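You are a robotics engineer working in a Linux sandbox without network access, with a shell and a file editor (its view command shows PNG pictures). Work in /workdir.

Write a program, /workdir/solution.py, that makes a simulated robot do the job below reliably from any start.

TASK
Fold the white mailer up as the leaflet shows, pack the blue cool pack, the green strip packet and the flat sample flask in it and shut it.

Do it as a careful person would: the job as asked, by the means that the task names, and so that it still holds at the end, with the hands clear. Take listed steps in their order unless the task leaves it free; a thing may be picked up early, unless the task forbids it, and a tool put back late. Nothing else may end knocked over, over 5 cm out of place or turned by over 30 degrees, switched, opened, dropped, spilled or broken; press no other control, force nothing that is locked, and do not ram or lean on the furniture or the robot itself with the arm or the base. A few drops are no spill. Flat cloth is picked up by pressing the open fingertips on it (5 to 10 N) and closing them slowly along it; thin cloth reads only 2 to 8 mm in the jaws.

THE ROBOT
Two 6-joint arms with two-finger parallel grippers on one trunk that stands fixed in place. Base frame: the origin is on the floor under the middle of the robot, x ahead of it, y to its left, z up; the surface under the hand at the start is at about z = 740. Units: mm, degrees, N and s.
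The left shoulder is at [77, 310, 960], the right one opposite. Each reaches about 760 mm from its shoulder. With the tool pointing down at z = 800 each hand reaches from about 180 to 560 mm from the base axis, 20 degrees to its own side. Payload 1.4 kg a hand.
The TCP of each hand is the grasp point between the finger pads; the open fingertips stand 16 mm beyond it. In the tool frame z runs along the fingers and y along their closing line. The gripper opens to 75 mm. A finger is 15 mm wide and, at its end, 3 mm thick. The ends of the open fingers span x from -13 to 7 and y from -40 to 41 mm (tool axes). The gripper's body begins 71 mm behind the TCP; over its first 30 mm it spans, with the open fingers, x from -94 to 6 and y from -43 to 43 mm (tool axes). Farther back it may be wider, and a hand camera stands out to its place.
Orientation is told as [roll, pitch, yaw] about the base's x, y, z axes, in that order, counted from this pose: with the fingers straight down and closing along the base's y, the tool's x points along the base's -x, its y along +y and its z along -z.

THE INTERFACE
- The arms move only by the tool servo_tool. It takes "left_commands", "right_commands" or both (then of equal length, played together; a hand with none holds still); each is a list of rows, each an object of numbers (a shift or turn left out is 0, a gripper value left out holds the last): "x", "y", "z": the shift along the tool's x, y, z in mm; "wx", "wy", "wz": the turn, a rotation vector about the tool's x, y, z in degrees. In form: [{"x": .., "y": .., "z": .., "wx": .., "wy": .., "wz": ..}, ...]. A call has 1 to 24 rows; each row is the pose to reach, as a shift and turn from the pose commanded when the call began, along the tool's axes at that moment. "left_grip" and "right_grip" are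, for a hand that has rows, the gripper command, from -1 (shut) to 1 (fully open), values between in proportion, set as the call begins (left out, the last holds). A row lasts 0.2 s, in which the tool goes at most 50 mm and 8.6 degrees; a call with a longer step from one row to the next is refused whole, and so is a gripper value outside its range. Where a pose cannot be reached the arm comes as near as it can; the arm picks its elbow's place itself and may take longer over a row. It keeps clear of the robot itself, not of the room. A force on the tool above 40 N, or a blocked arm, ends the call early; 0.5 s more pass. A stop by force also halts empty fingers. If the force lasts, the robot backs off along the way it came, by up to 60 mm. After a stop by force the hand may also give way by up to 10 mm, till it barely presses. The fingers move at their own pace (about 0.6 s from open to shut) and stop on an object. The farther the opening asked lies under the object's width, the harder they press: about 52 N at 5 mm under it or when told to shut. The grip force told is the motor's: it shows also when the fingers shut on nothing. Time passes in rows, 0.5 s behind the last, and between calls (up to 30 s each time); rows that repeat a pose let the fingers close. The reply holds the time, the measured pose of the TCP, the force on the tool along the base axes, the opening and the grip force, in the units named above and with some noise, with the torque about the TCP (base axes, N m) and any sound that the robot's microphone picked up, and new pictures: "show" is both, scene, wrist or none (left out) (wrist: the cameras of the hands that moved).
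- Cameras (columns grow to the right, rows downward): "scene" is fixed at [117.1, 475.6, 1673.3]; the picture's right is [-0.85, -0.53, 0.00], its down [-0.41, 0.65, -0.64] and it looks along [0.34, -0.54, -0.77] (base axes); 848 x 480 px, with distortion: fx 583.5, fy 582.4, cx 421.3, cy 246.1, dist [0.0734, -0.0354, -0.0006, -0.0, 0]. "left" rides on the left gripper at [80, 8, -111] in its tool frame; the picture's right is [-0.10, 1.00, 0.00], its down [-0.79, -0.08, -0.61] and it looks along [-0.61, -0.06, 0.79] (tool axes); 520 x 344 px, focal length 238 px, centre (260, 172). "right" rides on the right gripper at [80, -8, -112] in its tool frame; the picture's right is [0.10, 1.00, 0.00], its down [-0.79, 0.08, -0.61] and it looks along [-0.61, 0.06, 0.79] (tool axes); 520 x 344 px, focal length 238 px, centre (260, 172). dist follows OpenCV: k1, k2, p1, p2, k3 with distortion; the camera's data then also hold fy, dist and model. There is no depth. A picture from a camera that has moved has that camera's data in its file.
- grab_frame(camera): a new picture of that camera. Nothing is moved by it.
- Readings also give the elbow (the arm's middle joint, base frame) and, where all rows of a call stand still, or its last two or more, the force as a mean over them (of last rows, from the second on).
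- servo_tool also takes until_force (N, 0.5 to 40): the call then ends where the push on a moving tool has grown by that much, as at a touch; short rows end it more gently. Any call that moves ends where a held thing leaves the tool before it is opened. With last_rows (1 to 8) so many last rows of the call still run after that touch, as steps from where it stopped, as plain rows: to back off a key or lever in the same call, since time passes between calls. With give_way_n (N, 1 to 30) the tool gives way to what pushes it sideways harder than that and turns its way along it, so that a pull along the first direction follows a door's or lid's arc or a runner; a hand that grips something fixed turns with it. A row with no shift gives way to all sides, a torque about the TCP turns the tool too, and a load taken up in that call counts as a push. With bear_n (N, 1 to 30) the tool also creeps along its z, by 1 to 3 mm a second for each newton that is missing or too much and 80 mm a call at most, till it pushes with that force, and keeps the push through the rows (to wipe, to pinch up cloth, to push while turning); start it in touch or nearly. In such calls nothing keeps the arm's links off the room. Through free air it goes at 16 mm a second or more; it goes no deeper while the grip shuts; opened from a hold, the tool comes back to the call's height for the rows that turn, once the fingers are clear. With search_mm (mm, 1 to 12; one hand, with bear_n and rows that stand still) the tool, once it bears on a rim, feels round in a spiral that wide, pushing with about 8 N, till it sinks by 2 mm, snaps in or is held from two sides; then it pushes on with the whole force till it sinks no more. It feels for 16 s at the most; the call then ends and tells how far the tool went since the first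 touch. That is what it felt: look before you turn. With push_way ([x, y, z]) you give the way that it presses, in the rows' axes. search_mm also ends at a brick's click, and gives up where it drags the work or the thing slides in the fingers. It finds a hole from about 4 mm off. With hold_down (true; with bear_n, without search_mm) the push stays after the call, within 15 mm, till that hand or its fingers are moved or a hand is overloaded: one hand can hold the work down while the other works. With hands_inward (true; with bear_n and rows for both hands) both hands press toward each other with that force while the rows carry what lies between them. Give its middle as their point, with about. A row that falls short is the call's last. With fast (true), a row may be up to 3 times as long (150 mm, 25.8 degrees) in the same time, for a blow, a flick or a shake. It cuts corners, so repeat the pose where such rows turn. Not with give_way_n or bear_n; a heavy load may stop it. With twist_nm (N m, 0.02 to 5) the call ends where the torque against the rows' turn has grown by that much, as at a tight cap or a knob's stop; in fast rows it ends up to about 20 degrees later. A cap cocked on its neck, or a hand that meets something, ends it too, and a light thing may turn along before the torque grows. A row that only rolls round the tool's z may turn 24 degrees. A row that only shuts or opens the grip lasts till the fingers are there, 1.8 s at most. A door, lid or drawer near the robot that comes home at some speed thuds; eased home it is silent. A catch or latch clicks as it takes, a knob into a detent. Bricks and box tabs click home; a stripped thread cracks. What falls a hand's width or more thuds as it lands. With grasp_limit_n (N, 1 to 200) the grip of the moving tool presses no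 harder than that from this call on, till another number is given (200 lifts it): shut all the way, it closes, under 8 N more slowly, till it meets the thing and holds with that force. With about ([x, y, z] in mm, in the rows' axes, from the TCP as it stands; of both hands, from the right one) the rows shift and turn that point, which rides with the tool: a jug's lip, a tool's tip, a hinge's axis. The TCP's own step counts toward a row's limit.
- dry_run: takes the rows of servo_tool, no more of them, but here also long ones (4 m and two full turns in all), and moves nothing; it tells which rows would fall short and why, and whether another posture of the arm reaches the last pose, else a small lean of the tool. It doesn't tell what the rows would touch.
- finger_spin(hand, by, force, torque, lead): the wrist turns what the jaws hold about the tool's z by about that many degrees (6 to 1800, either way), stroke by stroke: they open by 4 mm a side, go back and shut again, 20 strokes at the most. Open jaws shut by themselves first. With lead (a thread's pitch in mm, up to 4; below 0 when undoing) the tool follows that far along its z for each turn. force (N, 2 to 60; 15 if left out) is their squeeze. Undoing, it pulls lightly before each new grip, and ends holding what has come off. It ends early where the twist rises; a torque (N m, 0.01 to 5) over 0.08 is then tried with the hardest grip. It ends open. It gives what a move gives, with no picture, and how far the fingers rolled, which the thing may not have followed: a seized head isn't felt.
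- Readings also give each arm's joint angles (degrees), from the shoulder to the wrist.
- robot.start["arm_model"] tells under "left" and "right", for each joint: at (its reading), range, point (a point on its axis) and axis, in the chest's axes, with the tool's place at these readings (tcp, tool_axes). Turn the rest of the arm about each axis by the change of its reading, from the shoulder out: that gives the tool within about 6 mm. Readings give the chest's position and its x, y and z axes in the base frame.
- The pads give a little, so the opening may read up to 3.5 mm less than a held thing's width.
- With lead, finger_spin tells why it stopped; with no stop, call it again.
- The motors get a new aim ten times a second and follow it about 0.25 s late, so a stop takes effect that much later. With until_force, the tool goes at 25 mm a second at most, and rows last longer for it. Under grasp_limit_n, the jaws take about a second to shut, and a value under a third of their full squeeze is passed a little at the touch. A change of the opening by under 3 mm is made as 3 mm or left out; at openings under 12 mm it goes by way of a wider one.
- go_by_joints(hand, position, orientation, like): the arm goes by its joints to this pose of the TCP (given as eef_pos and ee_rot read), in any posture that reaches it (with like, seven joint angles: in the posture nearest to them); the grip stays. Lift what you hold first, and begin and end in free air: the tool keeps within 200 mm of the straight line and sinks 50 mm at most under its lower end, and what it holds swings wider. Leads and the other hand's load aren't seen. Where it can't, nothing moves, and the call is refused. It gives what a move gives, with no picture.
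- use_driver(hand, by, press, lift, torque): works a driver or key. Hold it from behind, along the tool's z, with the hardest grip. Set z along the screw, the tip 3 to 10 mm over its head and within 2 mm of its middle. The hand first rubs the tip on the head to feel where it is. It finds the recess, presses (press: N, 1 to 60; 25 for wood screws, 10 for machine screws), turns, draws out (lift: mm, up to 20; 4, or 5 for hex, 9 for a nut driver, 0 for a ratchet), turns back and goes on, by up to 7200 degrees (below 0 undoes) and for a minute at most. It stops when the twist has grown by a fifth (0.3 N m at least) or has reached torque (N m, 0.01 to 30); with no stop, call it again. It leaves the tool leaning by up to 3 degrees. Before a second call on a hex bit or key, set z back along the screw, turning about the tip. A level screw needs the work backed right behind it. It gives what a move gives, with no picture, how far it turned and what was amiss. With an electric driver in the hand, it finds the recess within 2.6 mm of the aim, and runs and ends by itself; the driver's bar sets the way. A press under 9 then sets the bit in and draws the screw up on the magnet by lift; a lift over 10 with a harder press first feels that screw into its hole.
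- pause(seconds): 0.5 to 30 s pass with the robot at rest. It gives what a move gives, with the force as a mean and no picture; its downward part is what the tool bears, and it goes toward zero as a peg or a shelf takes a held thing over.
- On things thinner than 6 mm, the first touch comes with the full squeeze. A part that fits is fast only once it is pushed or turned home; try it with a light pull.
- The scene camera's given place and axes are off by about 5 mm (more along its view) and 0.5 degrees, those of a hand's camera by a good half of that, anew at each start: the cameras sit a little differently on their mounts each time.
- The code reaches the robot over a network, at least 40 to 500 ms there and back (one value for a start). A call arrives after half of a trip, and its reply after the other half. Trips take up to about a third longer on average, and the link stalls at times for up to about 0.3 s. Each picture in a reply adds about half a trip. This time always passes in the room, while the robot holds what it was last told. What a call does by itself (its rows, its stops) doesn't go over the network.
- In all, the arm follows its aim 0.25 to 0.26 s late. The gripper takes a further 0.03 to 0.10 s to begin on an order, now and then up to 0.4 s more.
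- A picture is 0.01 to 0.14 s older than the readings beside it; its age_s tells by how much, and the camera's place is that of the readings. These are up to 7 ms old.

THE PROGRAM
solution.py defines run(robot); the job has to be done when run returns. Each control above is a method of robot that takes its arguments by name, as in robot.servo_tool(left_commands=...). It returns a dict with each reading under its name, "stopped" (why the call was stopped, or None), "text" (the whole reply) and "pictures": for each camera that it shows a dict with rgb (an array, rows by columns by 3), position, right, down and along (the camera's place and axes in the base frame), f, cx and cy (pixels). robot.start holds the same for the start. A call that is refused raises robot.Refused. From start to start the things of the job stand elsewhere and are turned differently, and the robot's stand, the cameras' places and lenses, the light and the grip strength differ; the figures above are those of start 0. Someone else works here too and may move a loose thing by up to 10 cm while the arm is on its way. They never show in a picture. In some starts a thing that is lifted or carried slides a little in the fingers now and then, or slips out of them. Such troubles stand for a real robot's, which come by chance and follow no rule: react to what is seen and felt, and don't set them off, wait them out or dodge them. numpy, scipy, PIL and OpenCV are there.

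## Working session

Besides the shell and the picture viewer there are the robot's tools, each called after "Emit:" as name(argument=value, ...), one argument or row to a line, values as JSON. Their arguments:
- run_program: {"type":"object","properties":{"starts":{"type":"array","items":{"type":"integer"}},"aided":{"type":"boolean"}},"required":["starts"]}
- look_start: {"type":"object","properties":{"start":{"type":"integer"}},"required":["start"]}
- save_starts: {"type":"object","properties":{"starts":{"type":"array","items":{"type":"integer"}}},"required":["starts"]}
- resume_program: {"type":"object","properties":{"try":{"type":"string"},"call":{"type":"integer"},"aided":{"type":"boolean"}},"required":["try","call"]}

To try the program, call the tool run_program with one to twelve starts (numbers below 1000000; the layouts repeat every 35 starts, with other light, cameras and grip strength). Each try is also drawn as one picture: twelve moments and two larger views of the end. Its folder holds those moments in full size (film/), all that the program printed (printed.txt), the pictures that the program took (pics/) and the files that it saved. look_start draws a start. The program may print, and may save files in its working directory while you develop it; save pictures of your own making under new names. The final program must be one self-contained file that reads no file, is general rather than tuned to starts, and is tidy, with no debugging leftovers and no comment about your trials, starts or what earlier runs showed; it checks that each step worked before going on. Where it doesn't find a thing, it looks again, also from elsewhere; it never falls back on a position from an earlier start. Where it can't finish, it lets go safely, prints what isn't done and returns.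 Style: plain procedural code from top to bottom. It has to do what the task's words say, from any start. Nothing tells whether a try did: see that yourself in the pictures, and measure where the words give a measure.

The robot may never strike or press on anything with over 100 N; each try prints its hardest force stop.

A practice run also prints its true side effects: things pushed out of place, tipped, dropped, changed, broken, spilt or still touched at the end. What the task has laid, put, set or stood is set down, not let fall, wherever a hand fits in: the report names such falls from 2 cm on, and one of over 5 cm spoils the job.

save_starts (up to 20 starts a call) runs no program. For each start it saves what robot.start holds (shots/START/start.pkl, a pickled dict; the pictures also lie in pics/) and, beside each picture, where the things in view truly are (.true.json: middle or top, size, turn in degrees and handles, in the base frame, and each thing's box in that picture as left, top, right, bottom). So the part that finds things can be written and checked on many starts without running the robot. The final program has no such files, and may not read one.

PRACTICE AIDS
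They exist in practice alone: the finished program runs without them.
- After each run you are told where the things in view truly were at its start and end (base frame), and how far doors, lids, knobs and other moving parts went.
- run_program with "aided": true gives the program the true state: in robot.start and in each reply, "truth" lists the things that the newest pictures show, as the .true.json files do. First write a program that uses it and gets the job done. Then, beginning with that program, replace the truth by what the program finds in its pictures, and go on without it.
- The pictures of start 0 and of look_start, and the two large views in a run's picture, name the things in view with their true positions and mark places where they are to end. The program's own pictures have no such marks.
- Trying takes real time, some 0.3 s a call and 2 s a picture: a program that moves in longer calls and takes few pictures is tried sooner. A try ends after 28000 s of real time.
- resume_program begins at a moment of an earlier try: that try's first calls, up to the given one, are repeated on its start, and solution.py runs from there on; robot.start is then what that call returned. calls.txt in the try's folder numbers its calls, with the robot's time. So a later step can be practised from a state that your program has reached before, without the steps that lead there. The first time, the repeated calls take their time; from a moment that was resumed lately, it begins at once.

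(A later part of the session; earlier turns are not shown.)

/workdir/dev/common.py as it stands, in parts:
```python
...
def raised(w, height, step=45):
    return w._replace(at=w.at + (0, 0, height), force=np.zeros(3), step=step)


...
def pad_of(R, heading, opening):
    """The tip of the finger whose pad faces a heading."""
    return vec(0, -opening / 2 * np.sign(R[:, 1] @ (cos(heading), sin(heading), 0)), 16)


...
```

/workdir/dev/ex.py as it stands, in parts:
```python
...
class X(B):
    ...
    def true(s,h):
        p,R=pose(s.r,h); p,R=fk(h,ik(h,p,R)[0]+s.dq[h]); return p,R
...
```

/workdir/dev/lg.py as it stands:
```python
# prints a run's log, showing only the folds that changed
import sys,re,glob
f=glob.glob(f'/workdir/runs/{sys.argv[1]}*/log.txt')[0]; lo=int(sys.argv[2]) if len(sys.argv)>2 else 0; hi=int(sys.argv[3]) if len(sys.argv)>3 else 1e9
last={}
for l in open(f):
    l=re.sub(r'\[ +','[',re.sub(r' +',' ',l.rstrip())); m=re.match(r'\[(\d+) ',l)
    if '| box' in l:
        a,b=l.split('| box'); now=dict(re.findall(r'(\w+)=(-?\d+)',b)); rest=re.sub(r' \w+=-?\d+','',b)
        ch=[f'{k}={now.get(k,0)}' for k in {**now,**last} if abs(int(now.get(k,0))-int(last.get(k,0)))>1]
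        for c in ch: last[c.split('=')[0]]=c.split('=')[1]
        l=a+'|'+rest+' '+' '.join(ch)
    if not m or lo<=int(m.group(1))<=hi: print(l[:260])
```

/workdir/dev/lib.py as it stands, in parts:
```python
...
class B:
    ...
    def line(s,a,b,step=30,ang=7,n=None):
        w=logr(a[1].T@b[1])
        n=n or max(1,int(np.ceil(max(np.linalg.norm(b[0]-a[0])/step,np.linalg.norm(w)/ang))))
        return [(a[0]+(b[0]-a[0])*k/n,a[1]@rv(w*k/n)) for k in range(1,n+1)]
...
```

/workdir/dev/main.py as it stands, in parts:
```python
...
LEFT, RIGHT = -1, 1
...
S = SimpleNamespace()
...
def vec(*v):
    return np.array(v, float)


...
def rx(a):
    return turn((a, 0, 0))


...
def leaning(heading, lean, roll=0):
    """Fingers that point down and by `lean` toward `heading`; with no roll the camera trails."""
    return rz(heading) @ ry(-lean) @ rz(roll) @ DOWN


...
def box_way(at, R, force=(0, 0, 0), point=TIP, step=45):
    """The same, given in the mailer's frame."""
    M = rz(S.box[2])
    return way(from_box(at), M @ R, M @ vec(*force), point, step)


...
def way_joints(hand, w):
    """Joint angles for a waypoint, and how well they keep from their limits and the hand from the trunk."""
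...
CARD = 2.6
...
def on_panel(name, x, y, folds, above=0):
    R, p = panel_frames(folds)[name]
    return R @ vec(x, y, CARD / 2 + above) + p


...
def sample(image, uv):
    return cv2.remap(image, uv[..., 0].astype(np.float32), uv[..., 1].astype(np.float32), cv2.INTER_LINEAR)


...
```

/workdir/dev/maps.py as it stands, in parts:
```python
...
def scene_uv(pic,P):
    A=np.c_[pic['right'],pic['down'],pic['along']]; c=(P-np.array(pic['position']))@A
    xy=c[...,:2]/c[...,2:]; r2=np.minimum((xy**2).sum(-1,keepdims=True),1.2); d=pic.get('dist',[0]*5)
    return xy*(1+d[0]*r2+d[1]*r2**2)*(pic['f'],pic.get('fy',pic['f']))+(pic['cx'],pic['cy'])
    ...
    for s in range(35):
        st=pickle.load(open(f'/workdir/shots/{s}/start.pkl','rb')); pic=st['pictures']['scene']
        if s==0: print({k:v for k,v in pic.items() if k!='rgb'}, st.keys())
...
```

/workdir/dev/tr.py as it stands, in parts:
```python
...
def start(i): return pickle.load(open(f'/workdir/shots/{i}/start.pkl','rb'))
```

```bash
cd /workdir/dev && ls ../runs | tail -32 | tr '\n' ' '; echo; python lg.py 029 38 50 | cut -c1-190; echo; python lg.py 030 44 72 | cut -c1-150; echo; python lg.py 034 70 92 | cut -c1-190
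```

```text
022_start62 023_start27 023_start62 024_start27 025_start27 026_start27 027_start27 028_start27 029_start27 030_start27 031_start27 032_start27 033_start27 034_start27 035_start27 036_start27 037_start27 038_start27 039_start27 040_start27 041_start27 042_start27 043_start27 044_start27 045_start27 046_start27 047_start27 048_start27 049_start27 050_start27 051_start27 052_start27 
[39 52s] L aim[20 62 3] tip[17 62 -4] f[0 0 -11] w0 R aim[25 -119 13] tip[26 -120 13] f[0 0 -2] w30 | 407 -4 -44 F=8
[40 53s] R aim[25 -95 14] tip[30 -88 19] f[0 1 0] w30 | 407 -4 -44 tilt2 F=11 B=2
[41 55s] R aim[25 -89 34] tip[30 -79 42] f[0 -1 2] w30 | 407 -3 -44 tilt8 F=15 B=8
[42 56s] R aim[25 -74 22] tip[27 -70 27] f[0 1 0] w30 | 407 -4 -44 tilt6 B=6
[43 56s] R aim[25 -79 19] tip[27 -74 20] f[0 -2 -4] w2 | 406 -4 -45 tilt5 F=28
[44 58s] R aim[25 -48 31] tip[29 -47 27] f[-1 0 -4] w2 | 406 -5 -44 F=100 B=0
[46 59s] R aim[25 -21 44] tip[24 -22 43] f[0 6 0] w45 | 407 -5 -44 tilt10 F=88 B=10
[47 60s] R aim[25 -10 45] tip[23 -22 39] f[0 8 -1] w45 | 407 -5 -44 tilt7 F=90 B=7
[48 61s] R aim[25 0 44] tip[24 -17 31] f[0 9 -2] w45 | 411 -1 -44 F=98 B=0
[49 62s] R aim[25 9 38] tip[25 -1 32] f[0 9 -4] w45 | 421 6 -42 F=110
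[50 63s] R aim[25 13 30] tip[25 11 28] f[0 8 -6] w45 | 423 8 -41 F=134

[45 60s] L aim[20 62 83] tip[22 65 86] f[0 -1 -1] w0 R aim[25 -73 24] tip[26 -74 22] f[0 0 1] w2 | 401 -10 -45 F=50
[46 62s] R aim[115 -287 190] tip[116 -289 190] f[0 0 0] w40 | 401 -10 -45 
[47 64s] L aim[-25 -69 27] tip[-29 -68 24] f[0 0 0] w51 | 401 -10 -45 
[48 66s] L aim[-25 -69 27] tip[-32 -65 19] f[0 -1 -3] w2 | 403 -11 -46 F=58
[49 67s] L aim[-25 -33 23] tip[-33 -32 13] f[1 0 -5] w2 | 408 -5 -46 F=133
[50 69s] L aim[-25 -51 31] tip[-32 -49 23] f[0 0 0] w2 | 404 -9 -47 F=94
[51 70s] L aim[-25 -62 30] tip[-25 -62 32] f[0 0 -1] w44 | 405 -8 -47 F=66
[52 71s] L aim[-25 -64 29] tip[-29 -62 27] f[0 0 -5] w2 | 403 -9 -47 F=69
[53 72s] L aim[-25 -33 23] tip[-30 -33 17] f[1 0 -5] w2 | 403 -8 -46 F=134
[54 85s] waited box 403 -8 -46 F=134
[55 86s] L aim[-25 -51 31] tip[-28 -49 29] f[0 0 -2] w2 | 404 -9 -46 F=95
[56 88s] L aim[-25 -62 30] tip[-26 -62 32] f[0 0 -1] w45 | 404 -9 -46 F=80
[57 88s] L aim[-25 -64 29] tip[-31 -64 23] f[0 0 -4] w2 | 400 -12 -47 F=70
[58 90s] L aim[-25 -29 18] tip[-29 -32 15] f[0 0 -9] w3 | 407 -11 -46 tilt3 F=141 B=3 lfe=-4 rfe=-4
[59 92s] L aim[-25 -51 31] tip[-29 -49 26] f[0 0 -1] w2 | 404 -10 -47 F=94 B=0 lfe=0 rfe=0
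[60 93s] L aim[-25 -62 30] tip[-26 -63 32] f[0 0 -1] w45 | 404 -10 -47 F=81
[61 94s] L aim[-25 -64 29] tip[-28 -65 27] f[0 0 -5] w2 | 401 -12 -47 F=70
[62 96s] L aim[-25 -29 18] tip[-29 -31 17] f[1 0 -9] w3 | 403 -11 -46 tilt3 F=141 B=3 lfe=-5 rfe=-5
[63 104s] waited box 404 -11 -46 F=145 lfe=-20 rfe=-20
[64 106s] L aim[-25 -51 31] tip[-28 -50 30] f[0 0 -2] w2 | 403 -11 -47 F=95 lfe=-8 rfe=-8 B=0
[65 107s] L aim[-25 -62 30] tip[-27 -62 30] f[0 0 0] w44 | 403 -11 -47 F=86
[66 108s] L aim[-25 -64 29] tip[-33 -64 20] f[0 0 -3] w2 | 400 -13 -47 F=70
[67 110s] L aim[-25 -26 12] tip[-25 -29 18] f[0 0 -12] w3 | 414 -12 -45 tilt8 F=147 B=8 lfe=-16 lO=2 rfe=-16 rO=2
[68 112s] L aim[-25 -51 31] tip[-32 -50 22] f[0 0 0] w2 | 403 -9 -47 F=94 lfe=-8 rfe=-8 B=0 lO=0 rO=0
[69 113s] L aim[-25 -62 30] tip[-25 -64 31] f[0 0 0] w45 | 403 -9 -47 F=87
[70 113s] SAVE front2 real 221s box 403 -9 -47 F=87 lfe=-8 rfe=-8

[71 115s] L aim[-150 0 110] tip[-148 2 110] f[-1 0 1] w45 | 403 -9 -47 F=87 lfe=-8 rfe=-8
[72 117s] L aim[-111 258 130] tip[-115 264 129] f[1 -1 0] w75 R aim[0 -96 31] tip[-2 -95 32] f[0 0 0] w45 | 403 -9 -47 
[73 118s] R aim[0 -96 31] tip[-2 -94 31] f[0 0 0] w2 | 403 -11 -48 
[74 120s] L aim[-111 258 60] tip[-113 263 61] f[0 -1 0] w75 R aim[25 -77 33] tip[25 -81 28] f[0 0 1] w2 | 448 -10 -49 tilt8 F=49
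[75 121s] L aim[-39 238 52] tip[-38 240 54] f[0 0 0] w75 | 448 -10 -49 tilt8 
[77 122s] R aim[25 -58 31] tip[26 -56 33] f[0 0 0] w2 | 454 -7 -49 tilt7 F=89 lfe=-6 rfe=-6
[78 124s] R aim[25 -58 91] tip[24 -59 90] f[0 0 0] w40 | 454 -8 -49 tilt7 F=87
[79 126s] R aim[-5 -7 3] tip[-5 -10 -1] f[0 0 -13] w0 | 454 -7 -49 B=8 Lid=6
[79 126s] SAVE under real 35s box 454 -7 -49 F=86 B=8 Lid=6 lfe=-6 rfe=-6
[80 128s] L aim[-52 134 148] tip[-53 138 144] f[0 -2 2] w75 | 454 -7 -49 B=41 Lid=12 Tk=2
[81 129s] L aim[-50 54 147] tip[-48 60 148] f[-1 -1 1] w75 | 454 -7 -49 B=71 Lid=10
[83 130s] L aim[-50 54 147] tip[-47 62 148] f[-1 -1 1] w2 | 454 -7 -49 B=83 Lid=8 Tk=0
[84 131s] L aim[-50 46 147] tip[-47 55 147] f[-1 -1 -4] w2 | 454 -7 -49 Lid=10
[85 134s] R aim[106 -309 190] tip[107 -310 190] f[0 0 0] w0 | 454 -7 -50 F=83
[85 134s] SAVE pinched real 64s box 454 -7 -50 F=83 B=84 Lid=10 lfe=-6 rfe=-6
[86 135s] L aim[-50 -10 133] tip[-49 -9 133] f[-1 0 -7] w2 | 452 -8 -51 B=113 Lid=4
[87 136s] L aim[-50 -44 110] tip[-48 -46 109] f[-1 0 -6] w2 | 454 -8 -51 B=133 Lid=0
[88 137s] L aim[-50 -66 85] tip[-48 -66 90] f[0 0 -7] w2 | 454 -8 -50 B=138 Lid=9 lbe=-3
[90 150s] waited box 454 -8 -50 F=83 B=139 Lid=8 lfe=-6 lbe=-7 rfe=-6
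[91 152s] L aim[-50 54 147] tip[-48 56 148] f[-1 0 -2] w2 | 456 -6 -51 B=91 Lid=0 lbe=0
[92 153s] L aim[-50 54 147] tip[-55 54 142] f[1 0 -2] w50 | 456 -6 -51 B=84
```

```bash
cd /workdir/dev && python - <<'E'
import json,pickle,numpy as np,cv2
from main import *
rows=[]; ims=[]
for s in range(35):
    T={}
    for c in ('scene','left','right'):
        j=json.load(open(f'/workdir/shots/{s}/pics/000_{c}.true.json'))
        for t in (j if isinstance(j,list) else j.get('things',j)):
            T.setdefault(t['name'],t)
            if c!='scene' and t['name'] in ('blue cool pack','green strip packet','flat sample flask') and s%4==0:
                b=t.get('box') or t.get('picture_box')
                if b:
                    im=cv2.imread(f'/workdir/shots/{s}/pics/000_{c}.png'); u,v=int((b[0]+b[2])/2),int((b[1]+b[3])/2)
                    p=cv2.copyMakeBorder(im,60,60,60,60,0)[v+15:v+105,u+10:u+110]
                    if p.shape[:2]==(90,100) and b[2]-b[0]>35: ims.append(cv2.resize(p,None,fx=1.6,fy=1.6))
    if s==0: print([k for k in T if not k.startswith('white mailer ')], T['flat sample flask'], [T[k] for k in T if 'leaf' in k])
    o=f'{s}'
    for n in ('blue cool pack','green strip packet','flat sample flask'):
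        if n in T:
            t=T[n]; ax=t['yaw']+(90 if t['size'][1]>t['size'][0] else 0); o+=f" {t['centre'][0]:.0f},{t['centre'][1]:.0f},{(ax+90)%180-90:.0f}"
    m=T['white mailer']; o+=f" M{m['centre'][0]:.0f},{m['centre'][1]:.0f},{m['yaw']:.0f}"
    rows.append(o)
print(' | '.join(rows))
print(len(ims))
ims=ims[:24]+[ims[0]*0]*(24-len(ims[:24]))
cv2.imwrite('z.png',np.concatenate([np.concatenate(ims[i:i+8],1) for i in range(0,24,8)],0))
E
```

```text
['white mailer', 'blue cool pack', 'green strip packet', 'flat sample flask'] {'name': 'flat sample flask', 'centre': [694.0, -312.0, 750.0], 'size': [90.0, 42.0, 20.0], 'yaw': -169.0, 'tilt': 0, 'foot_top_z': [740.0, 760.0], 'box': [369, 165, 410, 188]} []
0 429,237,-2 625,145,70 694,-312,11 M420,-94,-112 | 1 709,254,82 406,349,50 489,-204,-67 M395,110,-55 | 2 306,298,65 602,346,69 416,-283,52 M455,37,80 | 3 237,263,-48 366,312,23 329,-313,-64 M294,7,-129 | 4 296,416,-9 520,350,-56 484,-298,-83 M394,80,-132 | 5 537,252,-59 326,151,39 329,-542,44 M320,-156,-80 | 6 675,328,-8 532,204,-81 645,-347,-29 M469,-62,-73 | 7 448,238,82 761,259,-21 605,-370,-60 M515,-50,97 | 8 480,454,-20 303,295,65 331,-315,85 M343,58,-116 | 9 536,377,81 647,204,-1 475,-175,-46 M402,105,-114 | 10 491,363,0 652,174,-30 389,-328,10 M430,-51,-118 | 11 454,190,-71 575,226,23 396,-358,-68 M504,-131,-35 | 12 326,355,8 515,226,-27 291,-236,67 M353,-3,-74 | 13 559,408,-76 389,290,39 624,-252,18 M416,67,-119 | 14 451,452,69 591,350,-3 603,-181,36 M438,51,-99 | 15 279,321,45 458,334,86 443,-327,-47 M356,65,-171 | 16 516,318,86 663,276,26 430,-237,-50 M430,62,-73 | 17 463,330,68 657,262,-84 520,-272,32 M425,38,-82 | 18 429,306,58 690,268,-68 636,-213,84 M434,48,-110 | 19 504,442,-2 706,363,82 468,-361,-88 M521,0,52 | 20 402,226,-5 549,171,25 662,-361,79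 M500,-54,174 | 21 347,325,82 449,249,-41 422,-344,-16 M365,-31,-84 | 22 467,399,70 549,344,80 399,-317,11 M511,34,151 | 23 399,300,-34 539,259,8 454,-451,-26 M534,11,61 | 24 307,365,22 428,276,46 335,-309,4 M311,34,-89 | 25 232,287,-71 375,379,17 476,-264,25 M423,-61,6 | 26 285,477,79 481,416,8 396,-304,-10 M311,-5,144 | 27 421,439,39 592,240,25 461,-242,-84 M361,37,-91 | 28 535,317,-33 355,341,-51 568,-223,-14 M405,18,-80 | 29 550,395,-17 656,317,2 646,-191,-70 M412,99,-87 | 30 461,384,-57 673,236,68 520,-358,-56 M442,-31,-125 | 31 489,157,-48 405,282,7 468,-433,13 M361,-77,-91 | 32 511,259,53 377,331,-2 344,-275,-24 M366,-64,-49 | 33 261,358,-44 494,306,57 412,-165,56 M326,113,-108 | 34 367,416,72 558,314,-85 503,-287,-60 M377,-13,-107
29
```

View /workdir/dev/z.png

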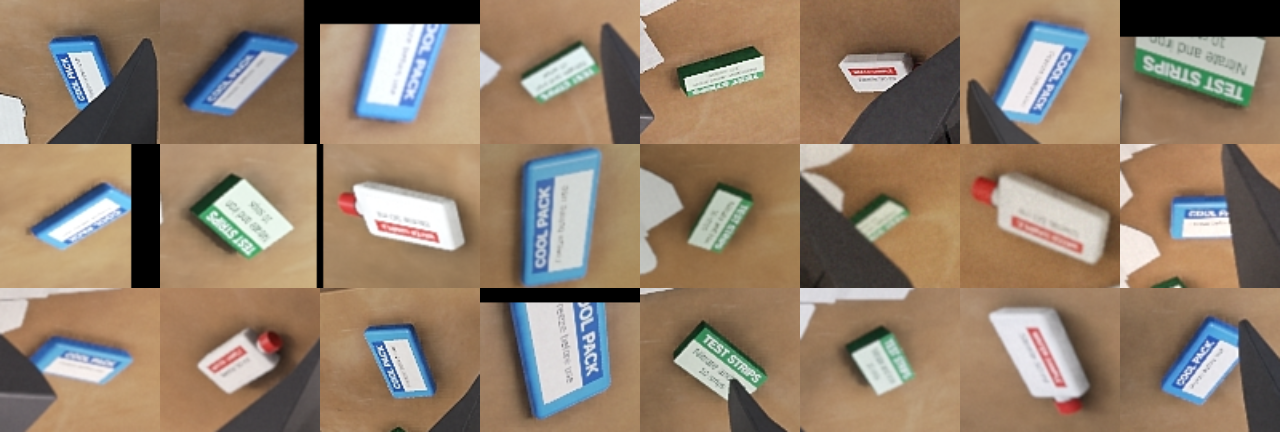

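```bash
cd /workdir/dev && for r in 036 040 045 046 051; do echo == $r; python lg.py $r | grep -o 'Lid=-\?[0-9]*' | tr '\n' ' '; done; echo; python lg.py 046 | cut -c1-170 | sed -n '1,200p' | awk 'NR%1==0' | head -75
```

```text
== 036
Lid=2 Lid=5 Lid=3 Lid=6 Lid=8 Lid=8 Lid=2 Lid=0 == 040
Lid=3 Lid=0 Lid=7 Lid=0 == 045
== 046
Lid=2 Lid=0 Lid=2 Lid=0 Lid=12 Lid=9 Lid=7 Lid=3 Lid=0 == 051
Lid=4 Lid=8 Lid=12 Lid=19 Lid=22 Lid=27 Lid=27 Lid=24 Lid=20 Lid=26 Lid=32 Lid=37 Lid=41 Lid=46 Lid=49 Lid=50 Lid=70 Lid=75 Lid=82 Lid=82 Lid=77 Lid=77 Lid=77 Lid=77 
[237 312s] L aim[-50 54 147] tip[-50 50 143] f[0 0 1] w2 R aim[89 -8 65] tip[86 -9 68] f[0 1 -1] w30 | 399 11 -91 F=89 B=90 lfe=90 lbe=90 lO=90 lT=89 lI=90 rfe=90 rbe=90 
[238 314s] R aim[89 -8 66] tip[86 -11 66] f[0 1 -12] w30 | 399 11 -91 rT=82 rI=97
[239 316s] R aim[299 -115 190] tip[298 -115 191] f[0 0 0] w30 | 399 11 -91 
[240 318s] L aim[-50 54 147] tip[-47 52 145] f[-1 0 1] w2 | 378 -2 -73 
[241 319s] L aim[-45 53 147] tip[-44 51 144] f[-1 0 1] w60 | 378 -2 -73 
[242 320s] L aim[-119 49 222] tip[-119 47 216] f[-1 0 2] w60 | 378 -2 -73 
[242 320s] SAVE free real 91s box 378 -2 -73 F=89 B=90 lfe=90 lbe=90 lO=90 lT=89 lI=90 rfe=90 rbe=90 rO=90 rT=82 rI=97
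[242 320s] blue cool pack [95.0, 52.0, 17.0] 39.0 0
[243 323s] L aim[-409 170 6] tip[-412 170 15] f[1 0 -3] w75 | 378 -2 -73 
[244 328s] L aim[-409 170 6] tip[-416 170 15] f[1 0 -3] w0 | 378 -2 -73 
[245 332s] L aim[0 2 14] tip[-2 2 12] f[0 0 1] w0 | 378 -2 -73 
[247 333s] L aim[0 2 14] tip[-2 2 12] f[0 0 1] w8 | 378 -2 -73 
[248 335s] L aim[-170 -60 130] tip[-173 -61 127] f[0 0 1] w8 | 378 -2 -73 
[249 335s] blue cool pack [426.0, 432.0, 748.0] 38.0 0
[249 335s] green strip packet [80.0, 40.0, 17.0] 176.0 15
[250 338s] L aim[-191 275 6] tip[-191 277 10] f[0 0 -1] w75 | 383 -1 -79 
[251 341s] L aim[-191 275 6] tip[-193 273 2] f[0 0 1] w39 | 383 -1 -79 
[252 345s] L aim[0 4 32] tip[-1 4 29] f[0 0 1] w39 | 383 -1 -79 
[254 346s] L aim[0 4 32] tip[0 3 29] f[0 0 1] w47 | 383 -1 -79 
[255 348s] L aim[-170 -60 130] tip[-170 -62 129] f[0 0 1] w47 | 383 -1 -79 
[256 348s] green strip packet [382.0, 7.0, 751.0] 103.0 0
[257 350s] L aim[-294 -36 190] tip[-293 -39 188] f[0 1 1] w47 | 383 -1 -79 
[257 350s] flat sample flask [90.0, 42.0, 20.0] 124.0 0
[258 353s] R aim[236 6 6] tip[236 5 6] f[0 0 0] w75 | 383 -1 -79 
[259 356s] R aim[236 6 6] tip[237 5 4] f[0 0 1] w42 | 383 -1 -79 
[260 359s] R aim[0 7 52] tip[1 5 52] f[0 0 0] w42 | 383 -1 -79 
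[262 360s] R aim[0 7 52] tip[1 5 51] f[0 0 0] w50 | 383 -1 -79 
[263 362s] R aim[170 -60 130] tip[172 -58 128] f[0 -1 1] w50 | 383 -1 -79 
[264 362s] flat sample flask [391.0, -7.0, 770.0] 100.0 0
[264 362s] SAVE packed real 156s box 383 -1 -79 F=89 B=90 lfe=90 lbe=90 lO=90 lT=89 lI=90 rfe=90 rbe=90 rO=90 rT=82 rI=97
[265 364s] R aim[50 54 147] tip[50 55 149] f[0 0 0] w60 | 383 -1 -79 
[266 365s] R aim[50 54 147] tip[49 54 147] f[0 0 0] w2 | 384 1 -80 
[267 366s] R aim[50 54 147] tip[48 57 146] f[1 -1 -9] w2 | 388 -1 -85 tilt1 Lid=2
[268 368s] L aim[-230 60 190] tip[-230 57 187] f[0 0 1] w47 | 388 -1 -85 tilt1 
[269 369s] L aim[-123 110 125] tip[-124 105 120] f[0 1 1] w60 | 389 -1 -85 tilt1 
[270 370s] L aim[-130 93 125] tip[-130 94 122] f[-1 0 2] w60 | 389 -1 -85 tilt1 
[271 371s] L aim[-129 70 125] tip[-130 76 126] f[-1 -1 2] w60 | 388 -2 -85 tilt1 lW=8
[272 372s] L aim[-111 52 125] tip[-117 51 125] f[1 -1 1] w60 | 388 -2 -85 tilt1 lW=47
[273 373s] L aim[-89 49 125] tip[-91 49 126] f[2 0 1] w60 | 388 -2 -85 tilt1 lW=91
[274 374s] L aim[-71 52 125] tip[-71 53 127] f[2 1 1] w60 | 388 -2 -85 tilt1 lW=130
[275 376s] L aim[-56 54 128] tip[-61 51 124] f[1 0 0] w6 | 391 -3 -87 tilt1 lW=172 Lid=0
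[276 377s] L aim[-56 54 128] tip[-61 51 124] f[1 0 0] w60 | 391 -3 -87 tilt1 lW=133
[277 378s] L aim[-120 54 199] tip[-120 51 193] f[0 0 1] w60 | 391 -3 -87 tilt1 lW=94
[279 380s] L aim[-45 54 197] tip[-46 54 195] f[0 0 0] w60 | 391 -3 -87 tilt1 
[280 381s] L aim[-45 54 197] tip[-46 53 194] f[0 0 1] w2 | 391 -3 -87 tilt1 
[281 382s] R aim[57 47 147] tip[61 47 142] f[0 0 1] w60 | 391 -3 -87 tilt1 
[282 384s] R aim[132 47 222] tip[133 48 217] f[0 0 1] w60 | 391 -3 -87 tilt1 
[283 384s] R aim[195 54 170] tip[196 56 171] f[0 0 0] w60 | 391 -3 -87 tilt1 
[284 386s] L aim[-45 54 197] tip[-49 55 189] f[0 0 -8] w2 | 391 -13 -91 Lid=2 Tk=-2
[285 387s] R aim[123 110 125] tip[122 111 127] f[0 0 0] w60 | 391 -13 -91 
[286 388s] R aim[130 93 125] tip[128 92 120] f[1 0 1] w60 | 391 -13 -91 
[287 389s] R aim[129 70 125] tip[129 78 126] f[1 -2 2] w60 | 390 -13 -92 Tk=-4 rW=9
[288 390s] R aim[111 52 125] tip[115 49 123] f[-1 -1 1] w60 | 390 -13 -92 rW=52
[289 391s] R aim[89 49 125] tip[88 46 126] f[-2 0 1] w60 | 390 -13 -92 rW=92
[290 391s] R aim[71 52 125] tip[70 52 130] f[-2 1 0] w60 | 390 -13 -92 rW=128
[291 394s] R aim[56 54 128] tip[60 49 128] f[-1 1 -1] w6 | 389 -13 -92 rW=172 Lid=0 Tk=0
[292 396s] R aim[56 54 128] tip[62 48 127] f[-1 1 -1] w60 | 389 -13 -92 rW=131
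[293 397s] R aim[120 54 199] tip[120 54 195] f[0 0 1] w60 | 389 -13 -92 rW=96
[295 399s] R aim[288 -94 190] tip[288 -95 191] f[0 0 0] w60 | 389 -13 -92 
[295 399s] SAVE wings real 310s box 389 -13 -92 F=90 B=91 lfe=90 lbe=90 lO=90 lT=89 lI=90 lW=94 rfe=90 rbe=90 rO=90 rT=82 rI=97 rW=95
[296 401s] L aim[-45 54 197] tip[-43 51 191] f[-1 0 -4] w2 | 421 -22 -63 tilt1 
[297 402s] L aim[-45 46 190] tip[-43 37 185] f[0 2 -6] w2 | 441 -25 -67 Lid=12 Tk=26
[298 403s] L aim[-45 45 179] tip[-42 40 176] f[0 1 -6] w2 | 450 -24 -67 Lid=9 Tk=56
[299 404s] L aim[-45 48 169] tip[-44 41 166] f[1 2 -6] w2 | 450 -24 -67 Lid=7 Tk=80
[302 410s] L aim[-45 32 187] tip[-44 32 185] f[-1 -1 -1] w2 | 438 -26 -65 Tk=44
[303 411s] L aim[-45 33 188] tip[-43 32 187] f[-1 0 0] w2 | 418 -21 -88 Lid=3
[304 412s] L aim[-59 25 188] tip[-57 25 187] f[-1 -1 1] w30 | 418 -21 -88 Lid=0
[305 414s] L aim[-200 30 190] tip[-200 28 186] f[0 0 1] w30 | 418 -21 -88 
[306 414s] SAVE flap real 368s box 418 -21 -88 F=90 B=91 Tk=45 lfe=90 lbe=90 lO=90 lT=89 lI=90 lW=94 rfe=90 rbe=90 rO=90 rT=82 rI=97 rW=95
```

```bash
cd /workdir/dev && python - <<'E'
import pickle,numpy as np,cv2
from maps import *
ims=[]
for s in (3,25,26,33,15,24,5,27,19):
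    st=pickle.load(open(f'/workdir/shots/{s}/start.pkl','rb')); pic=st['pictures']['scene']
    X,Y=np.meshgrid(np.arange(900,100,-2.5),np.arange(500,-500,-2.5),indexing='ij')
    im=sample(pic['rgb'],scene_uv(pic,np.stack([X,Y,X*0+740.],-1))).copy()
    for x in range(200,901,100):
        for c in range(0,400,40): cv2.line(im,(c,int((900-x)/2.5)),(c+3,int((900-x)/2.5)),(255,0,0),1)
        cv2.putText(im,str(x),(2,int((900-x)/2.5)-2),0,.35,(255,0,0),1)
    cv2.putText(im,str(s),(360,18),0,.6,(255,0,0),2); ims.append(im)
o=np.concatenate([np.concatenate(ims[i:i+3],1) for i in range(0,9,3)],0); cv2.imwrite('z.png',o[...,::-1])
E
```

```text
(no output)
```

View /workdir/dev/z.png

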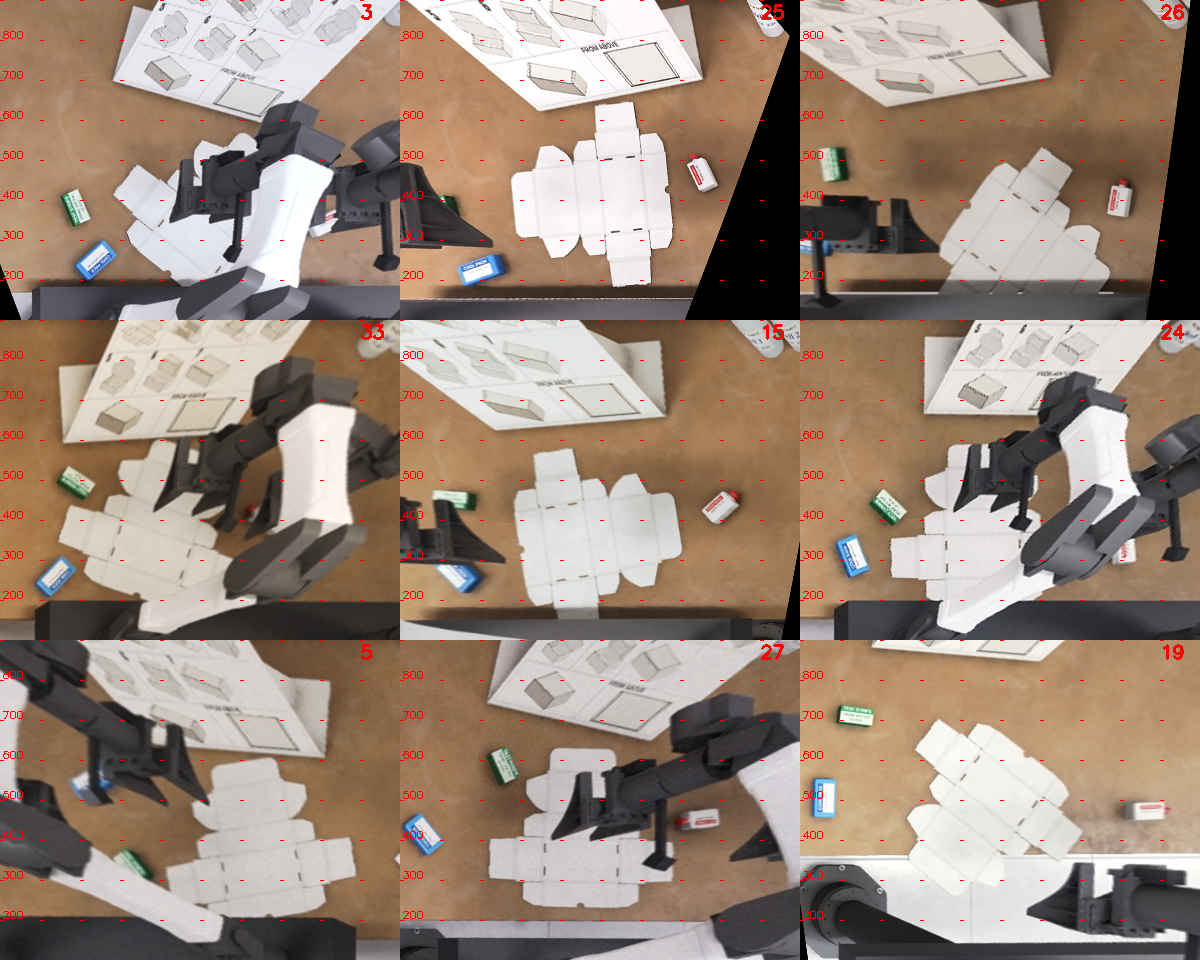

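```bash
cd /workdir/dev && cat > g13.py <<'E'
from geo import *
exec(open('common.py').read())
def roll_front(t, lift=0): return box_way(on_panel('front', 25, -84, {'front': t}) + (0, 0, lift), leaning(90, 90 - t, -90))
def roll(t): return box_way(on_panel('front', -25, -84, {'front': t}), rx(90 - t) @ leaning(0, 20, 0))
def fork(t):
    T = (0, 25, 50, 75)
    R = leaning(np.interp(t, T, (-15, -25, -40, -45)), np.interp(t, T, (55, 68, 85, 90)), 90)
    at = on_panel('back', np.interp(t, T, (-60, -60, -55, -50)), np.interp(t, T, (244, 240, 220, 200)), {'back': t}, np.interp(t, T, (20, -12, -4, -2)))
    return box_way(at, rx(t) @ R, point=(0, 37.5, 16))
def roll_back(t,c=45): return box_way(on_panel('back', -50, 200, {'back': t}), rx(t - 90) @ leaning(0, c, 0))
def m(h,ws):
    r=[way_joints(h,w) for w in ws]; return min(min(x[1],83-x[0][3]+3) for x in r)
def groups():
    R=leaning(90,3,-90); foot=vec(-30,-48,CARD)
    return dict(prise=m(LEFT,[box_way(foot,rx(-t)@R,point=pad_of(R,270,70)) for t in (0,32)]),
      hold=m(LEFT,[box_way((20,62,CARD),leaning(-40,48,90))]),
      rf=m(RIGHT,[roll_front(t) for t in (35,70,102)]+[box_way((25,-128,1),leaning(90,55,-90))]),
      cone=m(LEFT,[roll(t) for t in (55,90,120,147)]),
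      fork=m(LEFT,[fork(t) for t in (0,25,50,75)]+[roll_back(90)]),
      h2=m(RIGHT,[box_way((-5,-7,CARD),leaning(90,18,-90)),raised(box_way((-5,-20,CARD),leaning(90,14,-90)),85)]),
      rb=m(LEFT,[roll_back(t) for t in (90,110,130,145)]),rb35=m(LEFT,[roll_back(t,35) for t in (90,110,130,145)]),rb55=m(LEFT,[roll_back(t,55) for t in (90,110,130,145)]))
for x in (345,365,390,415,450,490):
  for y in (0,-60):
    for yaw in (-25,-35,-45,-55):
        S.box=vec(x,y,yaw); print(x,y,yaw,' '.join(f'{k}={v:.0f}' for k,v in groups().items()))
E
python g13.py
```

```text
345 0 -25 prise=6 hold=27 rf=0 cone=-7 fork=12 h2=18 rb=-12 rb35=-11 rb55=-10
345 0 -35 prise=4 hold=34 rf=-10 cone=-9 fork=12 h2=17 rb=-12 rb35=-11 rb55=-10
345 0 -45 prise=4 hold=43 rf=-19 cone=-8 fork=20 h2=18 rb=-12 rb35=-11 rb55=-10
345 0 -55 prise=6 hold=42 rf=-35 cone=-6 fork=26 h2=20 rb=-12 rb35=-7 rb55=-5
345 -60 -25 prise=6 hold=27 rf=0 cone=-7 fork=12 h2=18 rb=-12 rb35=-19 rb55=-10
345 -60 -35 prise=4 hold=34 rf=-10 cone=-9 fork=12 h2=17 rb=-12 rb35=-11 rb55=-10
345 -60 -45 prise=4 hold=43 rf=-10 cone=-8 fork=20 h2=18 rb=-12 rb35=-11 rb55=-10
345 -60 -55 prise=6 hold=45 rf=-53 cone=-6 fork=26 h2=20 rb=-12 rb35=-7 rb55=-5
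365 0 -25 prise=12 hold=33 rf=7 cone=-6 fork=12 h2=25 rb=-12 rb35=-9 rb55=-10
365 0 -35 prise=10 hold=41 rf=-4 cone=-6 fork=18 h2=24 rb=-12 rb35=-8 rb55=-10
365 0 -45 prise=10 hold=45 rf=-10 cone=-6 fork=21 h2=25 rb=-12 rb35=-6 rb55=-6
365 0 -55 prise=12 hold=42 rf=-25 cone=-6 fork=33 h2=23 rb=-5 rb35=-6 rb55=1
365 -60 -25 prise=2 hold=33 rf=7 cone=-7 fork=12 h2=25 rb=-12 rb35=-16 rb55=-10
365 -60 -35 prise=9 hold=41 rf=-4 cone=-6 fork=18 h2=24 rb=-12 rb35=-8 rb55=-10
365 -60 -45 prise=10 hold=48 rf=-10 cone=-6 fork=21 h2=25 rb=-12 rb35=-6 rb55=-6
365 -60 -55 prise=12 hold=44 rf=-37 cone=-6 fork=33 h2=27 rb=-5 rb35=-6 rb55=1
390 0 -25 prise=20 hold=42 rf=15 cone=2 fork=18 h2=33 rb=-9 rb35=-6 rb55=-6
390 0 -35 prise=18 hold=49 rf=4 cone=-0 fork=20 h2=32 rb=-7 rb35=-6 rb55=-3
390 0 -45 prise=18 hold=45 rf=-5 cone=-0 fork=29 h2=33 rb=-3 rb35=-6 rb55=2
390 0 -55 prise=20 hold=41 rf=-14 cone=2 fork=34 h2=25 rb=3 rb35=-2 rb55=3
390 -60 -25 prise=-5 hold=42 rf=15 cone=-10 fork=18 h2=33 rb=-9 rb35=-11 rb55=-6
390 -60 -35 prise=2 hold=49 rf=4 cone=-0 fork=20 h2=32 rb=-7 rb35=-6 rb55=-3
390 -60 -45 prise=10 hold=48 rf=-5 cone=-0 fork=29 h2=33 rb=-3 rb35=-6 rb55=2
390 -60 -55 prise=13 hold=34 rf=-21 cone=2 fork=38 h2=33 rb=3 rb35=-2 rb55=3
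415 0 -25 prise=12 hold=50 rf=12 cone=11 fork=20 h2=41 rb=-0 rb35=-1 rb55=2
415 0 -35 prise=19 hold=48 rf=12 cone=8 fork=28 h2=40 rb=1 rb35=-1 rb55=5
415 0 -45 prise=26 hold=44 rf=4 cone=8 fork=38 h2=38 rb=5 rb35=1 rb55=8
415 0 -55 prise=22 hold=28 rf=-5 cone=10 fork=23 h2=28 rb=11 rb35=6 rb55=8
415 -60 -25 prise=-12 hold=50 rf=21 cone=-14 fork=20 h2=41 rb=-0 rb35=-7 rb55=2
415 -60 -35 prise=-5 hold=52 rf=12 cone=6 fork=28 h2=40 rb=1 rb35=-1 rb55=5
415 -60 -45 prise=3 hold=43 rf=4 cone=8 fork=38 h2=41 rb=5 rb35=1 rb55=8
415 -60 -55 prise=3 hold=22 rf=-8 cone=10 fork=27 h2=35 rb=11 rb35=6 rb55=8
450 0 -25 prise=0 hold=53 rf=-4 cone=7 fork=31 h2=38 rb=11 rb35=10 rb55=9
450 0 -35 prise=8 hold=48 rf=4 cone=20 fork=39 h2=42 rb=13 rb35=10 rb55=8
450 0 -45 prise=11 hold=32 rf=8 cone=20 fork=38 h2=41 rb=13 rb35=13 rb55=8
450 0 -55 prise=7 hold=11 rf=6 cone=5 fork=6 h2=30 rb=13 rb35=16 rb55=8
450 -60 -25 prise=-23 hold=58 rf=13 cone=-20 fork=31 h2=41 rb=11 rb35=-4 rb55=9
450 -60 -35 prise=-15 hold=46 rf=15 cone=-0 fork=39 h2=45 rb=13 rb35=10 rb55=8
450 -60 -45 prise=-7 hold=26 rf=15 cone=20 fork=43 h2=48 rb=13 rb35=13 rb55=8
450 -60 -55 prise=-10 hold=5 rf=6 cone=-1 fork=9 h2=37 rb=13 rb35=16 rb55=8
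490 0 -25 prise=-14 hold=53 rf=-17 cone=-2 fork=44 h2=22 rb=25 rb35=23 rb55=22
490 0 -35 prise=-6 hold=33 rf=-12 cone=19 fork=44 h2=28 rb=21 rb35=24 rb55=17
490 0 -45 prise=-6 hold=12 rf=-8 cone=7 fork=19 h2=34 rb=17 rb35=22 rb55=15
490 0 -55 prise=-10 hold=-9 rf=-9 cone=-15 fork=-14 h2=33 rb=16 rb35=18 rb55=16
490 -60 -25 prise=-35 hold=46 rf=-6 cone=-28 fork=44 h2=33 rb=20 rb35=-7 rb55=22
490 -60 -35 prise=-28 hold=27 rf=-3 cone=-8 fork=49 h2=39 rb=21 rb35=24 rb55=17
490 -60 -45 prise=-22 hold=6 rf=4 cone=1 fork=23 h2=42 rb=17 rb35=22 rb55=15
490 -60 -55 prise=-26 hold=-15 rf=8 cone=-21 fork=-11 h2=39 rb=16 rb35=18 rb55=16
```

```bash
cd /workdir/dev && cat > g14.py <<'E'
exec(open('g13.py').read().split('for x in')[0])
def roll(t,c=20,X=-25): return box_way(on_panel('front', X, -84, {'front': t}), rx(90 - t) @ leaning(0, c, 0))
for box in ((365,0,-25),(365,0,-35),(380,0,-32),(365,40,-30)):
    S.box=vec(*box)
    for c in (10,20,35):
        print(box,c,[round(m(LEFT,[roll(t,c)])) for t in (55,65,75,90,120,147)], [round(m(LEFT,[roll(t,c,10)])) for t in (55,65,75,90,120,147)])
    print('rf',[round(m(RIGHT,[roll_front(t)])) for t in (35,50,70,90,102)],round(m(RIGHT,[box_way((25,-128,1),leaning(90,55,-90))])))
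for box in ((400,0,-55),(410,0,-55),(410,0,-62),(420,0,-55),(420,0,-62),(435,0,-50)):
    S.box=vec(*box); print(box,[round(m(LEFT,[roll_back(t)])) for t in (90,110,130,145)])
E
python g14.py
```

```text
Traceback (most recent call last):
  File "/workdir/dev/g14.py", line 1, in <module>
    exec(open('g13.py').read().split('for x in')[0])
    ~~~~^^^^^^^^^^^^^^^^^^^^^^^^^^^^^^^^^^^^^^^^^^^^
  File "<string>", line 12
    r=[way_joints(h,w) for w in ws]; return min(min(x[1],83-x[0][3]+3) 
                                               ^
SyntaxError: '(' was never closed
```

```bash
cd /workdir/dev && sed -i "s/split('for x in')/split('for x in (345')/" g14.py && python g14.py
```

```text
(365, 0, -25) 10 [0, 5, 8, 13, 22, 30] [-8, 6, 16, 22, 33, 33]
(365, 0, -25) 20 [-6, -1, 3, 6, 15, 22] [5, 7, 10, 15, 25, 33]
(365, 0, -25) 35 [-9, -8, -6, -2, 5, 10] [1, 3, 5, 8, 15, 21]
rf [14, 18, 25, 34, 22] 7
(365, 0, -35) 10 [0, 3, 7, 13, 26, 31] [4, 8, 13, 21, 36, 31]
(365, 0, -35) 20 [-6, -1, 3, 6, 20, 28] [1, 5, 9, 15, 29, 32]
(365, 0, -35) 35 [-9, -8, -5, 0, 9, 17] [-1, 2, 5, 9, 19, 27]
rf [5, 11, 20, 32, 24] -4
(380, 0, -32) 10 [0, 6, 11, 16, 30, 31] [-3, 12, 19, 26, 40, 31]
(380, 0, -32) 20 [-3, 0, 4, 10, 23, 31] [7, 10, 14, 20, 33, 33]
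(380, 0, -32) 35 [-5, -3, 0, 4, 13, 20] [5, 7, 9, 14, 23, 30]
rf [13, 18, 27, 38, 21] 4
(365, 40, -30) 10 [0, 4, 7, 13, 24, 31] [6, 10, 14, 21, 34, 31]
(365, 40, -30) 20 [-6, -1, 3, 6, 17, 25] [2, 6, 9, 15, 27, 32]
(365, 40, -30) 35 [-9, -8, -6, -2, 7, 14] [0, 2, 4, 8, 17, 24]
rf [9, 14, 23, 33, 17] 1
(400, 0, -55) [44, 28, 14, 6]
(410, 0, -55) [48, 31, 17, 10]
(410, 0, -62) [56, 39, 24, 10]
(420, 0, -55) [51, 34, 21, 13]
(420, 0, -62) [60, 42, 27, 13]
(435, 0, -50) [50, 35, 22, 13]
```

```bash
cd /workdir/dev && python lg.py 051 | cut -c1-175 | grep -v SAVE; python lg.py 045 | cut -c1-150 | head -20
```

```text
[307 416s] L aim[-146 -30 235] tip[-145 -30 230] f[0 0 1] w0 R aim[144 -31 234] tip[145 -32 233] f[0 0 0] w0 | 418 -21 -88 F=90 B=91 Tk=45 lfe=90 lbe=90 lO=90 lT=89 lI=90 lW=9
[308 416s] FIT L 124 dbox [2.2 3.2 3.1] err [0.2 12.2 3.1] dtcp [0.1 -0.1 0.1] wob [-0. -0.1 0.6 0.2 -0.3 -0.1] lid=2/1.3 flap=45/44.6
[309 416s] FIT R 133 dbox [-2.5 -1.4 -0.3] err [-2.3 10.9 2.8] dtcp [0.1 0.6 0.1] wob [0.6 0.7 0.9 0.1 -0.4 -0.1] lid=2/1.3 flap=32/44.6
[310 419s] L aim[-93 -5 72] tip[-95 -10 65] f[0 0 -11] w0 R aim[10 59 209] tip[8 58 209] f[0 0 0] w50 | 418 -21 -88 
[312 420s] R aim[10 43 199] tip[7 45 197] f[1 -1 1] w50 | 418 -21 -88 Lid=4 Tk=47
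[313 421s] R aim[10 30 186] tip[6 37 190] f[1 -1 0] w50 | 418 -21 -88 Lid=8 Tk=49
[314 421s] R aim[10 20 171] tip[6 27 181] f[0 -1 -2] w50 | 418 -21 -88 Lid=12 Tk=62
[315 422s] R aim[10 16 157] tip[6 14 165] f[0 0 -3] w50 | 418 -21 -88 Lid=19 Tk=77
[316 423s] R aim[10 18 148] tip[7 11 152] f[0 1 -5] w50 | 418 -21 -88 Lid=22 Tk=93
[317 424s] R aim[10 20 141] tip[6 10 138] f[1 2 -5] w50 | 418 -21 -88 Lid=27 Tk=113
[319 425s] R aim[10 8 130] tip[9 3 119] f[1 2 -2] w50 | 418 -21 -88 Lid=24 Tk=123
[319 425s] lid 26.02711246242911 64.4021605102362
[320 425s] R aim[10 1 123] tip[9 5 120] f[1 0 -1] w50 | 418 -21 -88 Lid=20
[320 425s] lid 23.53835285167855 67.306917478968
[321 426s] R aim[10 -6 116] tip[10 0 114] f[1 -3 -1] w51 | 418 -21 -88 Lid=26
[321 426s] lid 29.3338659548307 67.1654065368179
[322 427s] R aim[10 -11 108] tip[10 -7 108] f[1 -3 -3] w51 | 418 -21 -88 Lid=32
[322 427s] lid 36.65850917757631 67.77426674695579
[323 428s] R aim[10 -15 99] tip[10 -11 102] f[0 -3 -4] w51 | 418 -21 -88 Lid=37 Tk=121
[323 428s] lid 42.2900542851269 67.5704352708085
[324 428s] R aim[10 -17 92] tip[10 -13 97] f[-1 -2 -6] w51 | 418 -21 -88 Lid=41
[324 428s] lid 46.37762216848361 66.76010719851682
[325 429s] R aim[10 -19 84] tip[10 -14 89] f[0 -2 -7] w51 | 418 -21 -88 Lid=46 Tk=123
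[325 429s] lid 52.127630714432925 62.85296582856445
[326 430s] R aim[10 -20 80] tip[10 -16 85] f[-1 -2 -8] w52 | 418 -21 -88 Lid=49
[326 430s] lid 55.841711950637674 62.15977182301042
[327 431s] R aim[10 -20 80] tip[11 -16 83] f[0 -1 -9] w52 | 418 -21 -88 
[327 431s] lid 57.29020823179149 61.61060209511653
[329 434s] L aim[-58 -12 110] tip[-62 -16 93] f[-1 -2 -1] w0 | 418 -22 -86 STOP stopped in row 8 (right hand): the held thing left the tool; the commanded pose Lid=70 Tk=118
[330 435s] L aim[-58 -12 110] tip[-66 -22 96] f[1 0 -3] w0 R aim[10 -20 80] tip[13 -27 71] f[0 -1 -7] w49 | 418 -21 -86 tilt1 F=88 Tk=116
[331 435s] L aim[-58 -18 98] tip[-65 -25 87] f[1 0 -6] w0 R aim[10 -20 80] tip[11 -25 74] f[0 0 0] w50 | 418 -22 -86 Lid=75 Tk=118
[332 436s] L aim[-58 -22 88] tip[-65 -31 77] f[1 0 -8] w0 | 418 -22 -86 Lid=82 Tk=124
[334 438s] R aim[47 -56 127] tip[48 -59 123] f[0 0 1] w61 | 399 -44 -88 Lid=77 Tk=100
[335 440s] L aim[-58 -24 71] tip[-70 -33 64] f[4 2 -15] w0 R aim[300 0 190] tip[300 -3 188] f[0 0 1] w61 | 400 -47 -88 
[337 446s] box 400 -47 -88 F=89 B=91 Lid=77 Tk=100 lfe=90 lbe=90 lO=90 lT=89 lI=90 lW=94 rfe=90 rbe=90 rO=90 rT=82 rI=97 rW=95
[338 449s] L aim[-504 -144 190] tip[-504 -147 195] f[0 0 -2] w0 | 399 -51 -88 
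[224 295s] R aim[84 0 34] tip[86 -5 29] f[1 0 -2] w43 | 400 2 -90 F=88 B=90 lfe=90 lbe=90 lO=90 lT=89 lI=90 rfe=89 rbe=92 rO=89 rT=98 rI=45
[225 296s] R aim[90 0 26] tip[89 -5 21] f[2 0 -2] w32 | 400 2 -90 rbe=90 rI=62
[226 298s] R aim[94 0 18] tip[90 0 20] f[0 0 -1] w27 | 401 2 -90 STOP stopped in row 1 (right hand): the held thing left the tool; the commanded pose 
[227 299s] L aim[-38 49 147] tip[-41 46 139] f[0 0 -9] w2 R aim[94 0 18] tip[90 -1 18] f[0 1 0] w25 | 401 2 -90 rI=87
[228 300s] R aim[96 0 17] tip[94 0 19] f[0 0 -1] w12 | 402 2 -89 STOP stopped in row 4 (right hand): the held thing left the tool; the commanded pose 
[229 301s] L aim[-38 49 147] tip[-42 47 140] f[0 0 -9] w2 R aim[96 0 17] tip[94 0 19] f[0 0 -1] w12 | 402 2 -89 
[230 302s] R aim[96 0 17] tip[94 -1 18] f[0 0 -6] w12 | 402 2 -89 
[231 304s] R aim[98 0 7] tip[96 -2 5] f[1 0 -11] w10 | 402 2 -89 heard: click, click rT=80 rI=100
[231 304s] SAVE squeezed real 183s box 402 2 -89 F=88 B=90 lfe=90 lbe=90 lO=90 lT=89 lI=90 rfe=90 rbe=90 rO=90 rT=80 rI=100
[232 305s] R aim[96 0 16] tip[97 -2 12] f[0 -1 2] w30 | 402 2 -89 
[233 308s] R aim[96 -8 65] tip[96 -9 68] f[0 0 -1] w30 | 402 2 -89 
[234 310s] R aim[96 -8 66] tip[96 -10 66] f[0 0 -12] w30 | 402 2 -89 
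[235 311s] R aim[150 -50 130] tip[148 -50 130] f[0 0 0] w30 | 402 2 -89 
[236 311s] SAVE rolled real 214s box 402 2 -89 F=89 B=90 lfe=90 lbe=90 lO=90 lT=89 lI=90 rfe=90 rbe=90 rO=90 rT=80 rI=99
```

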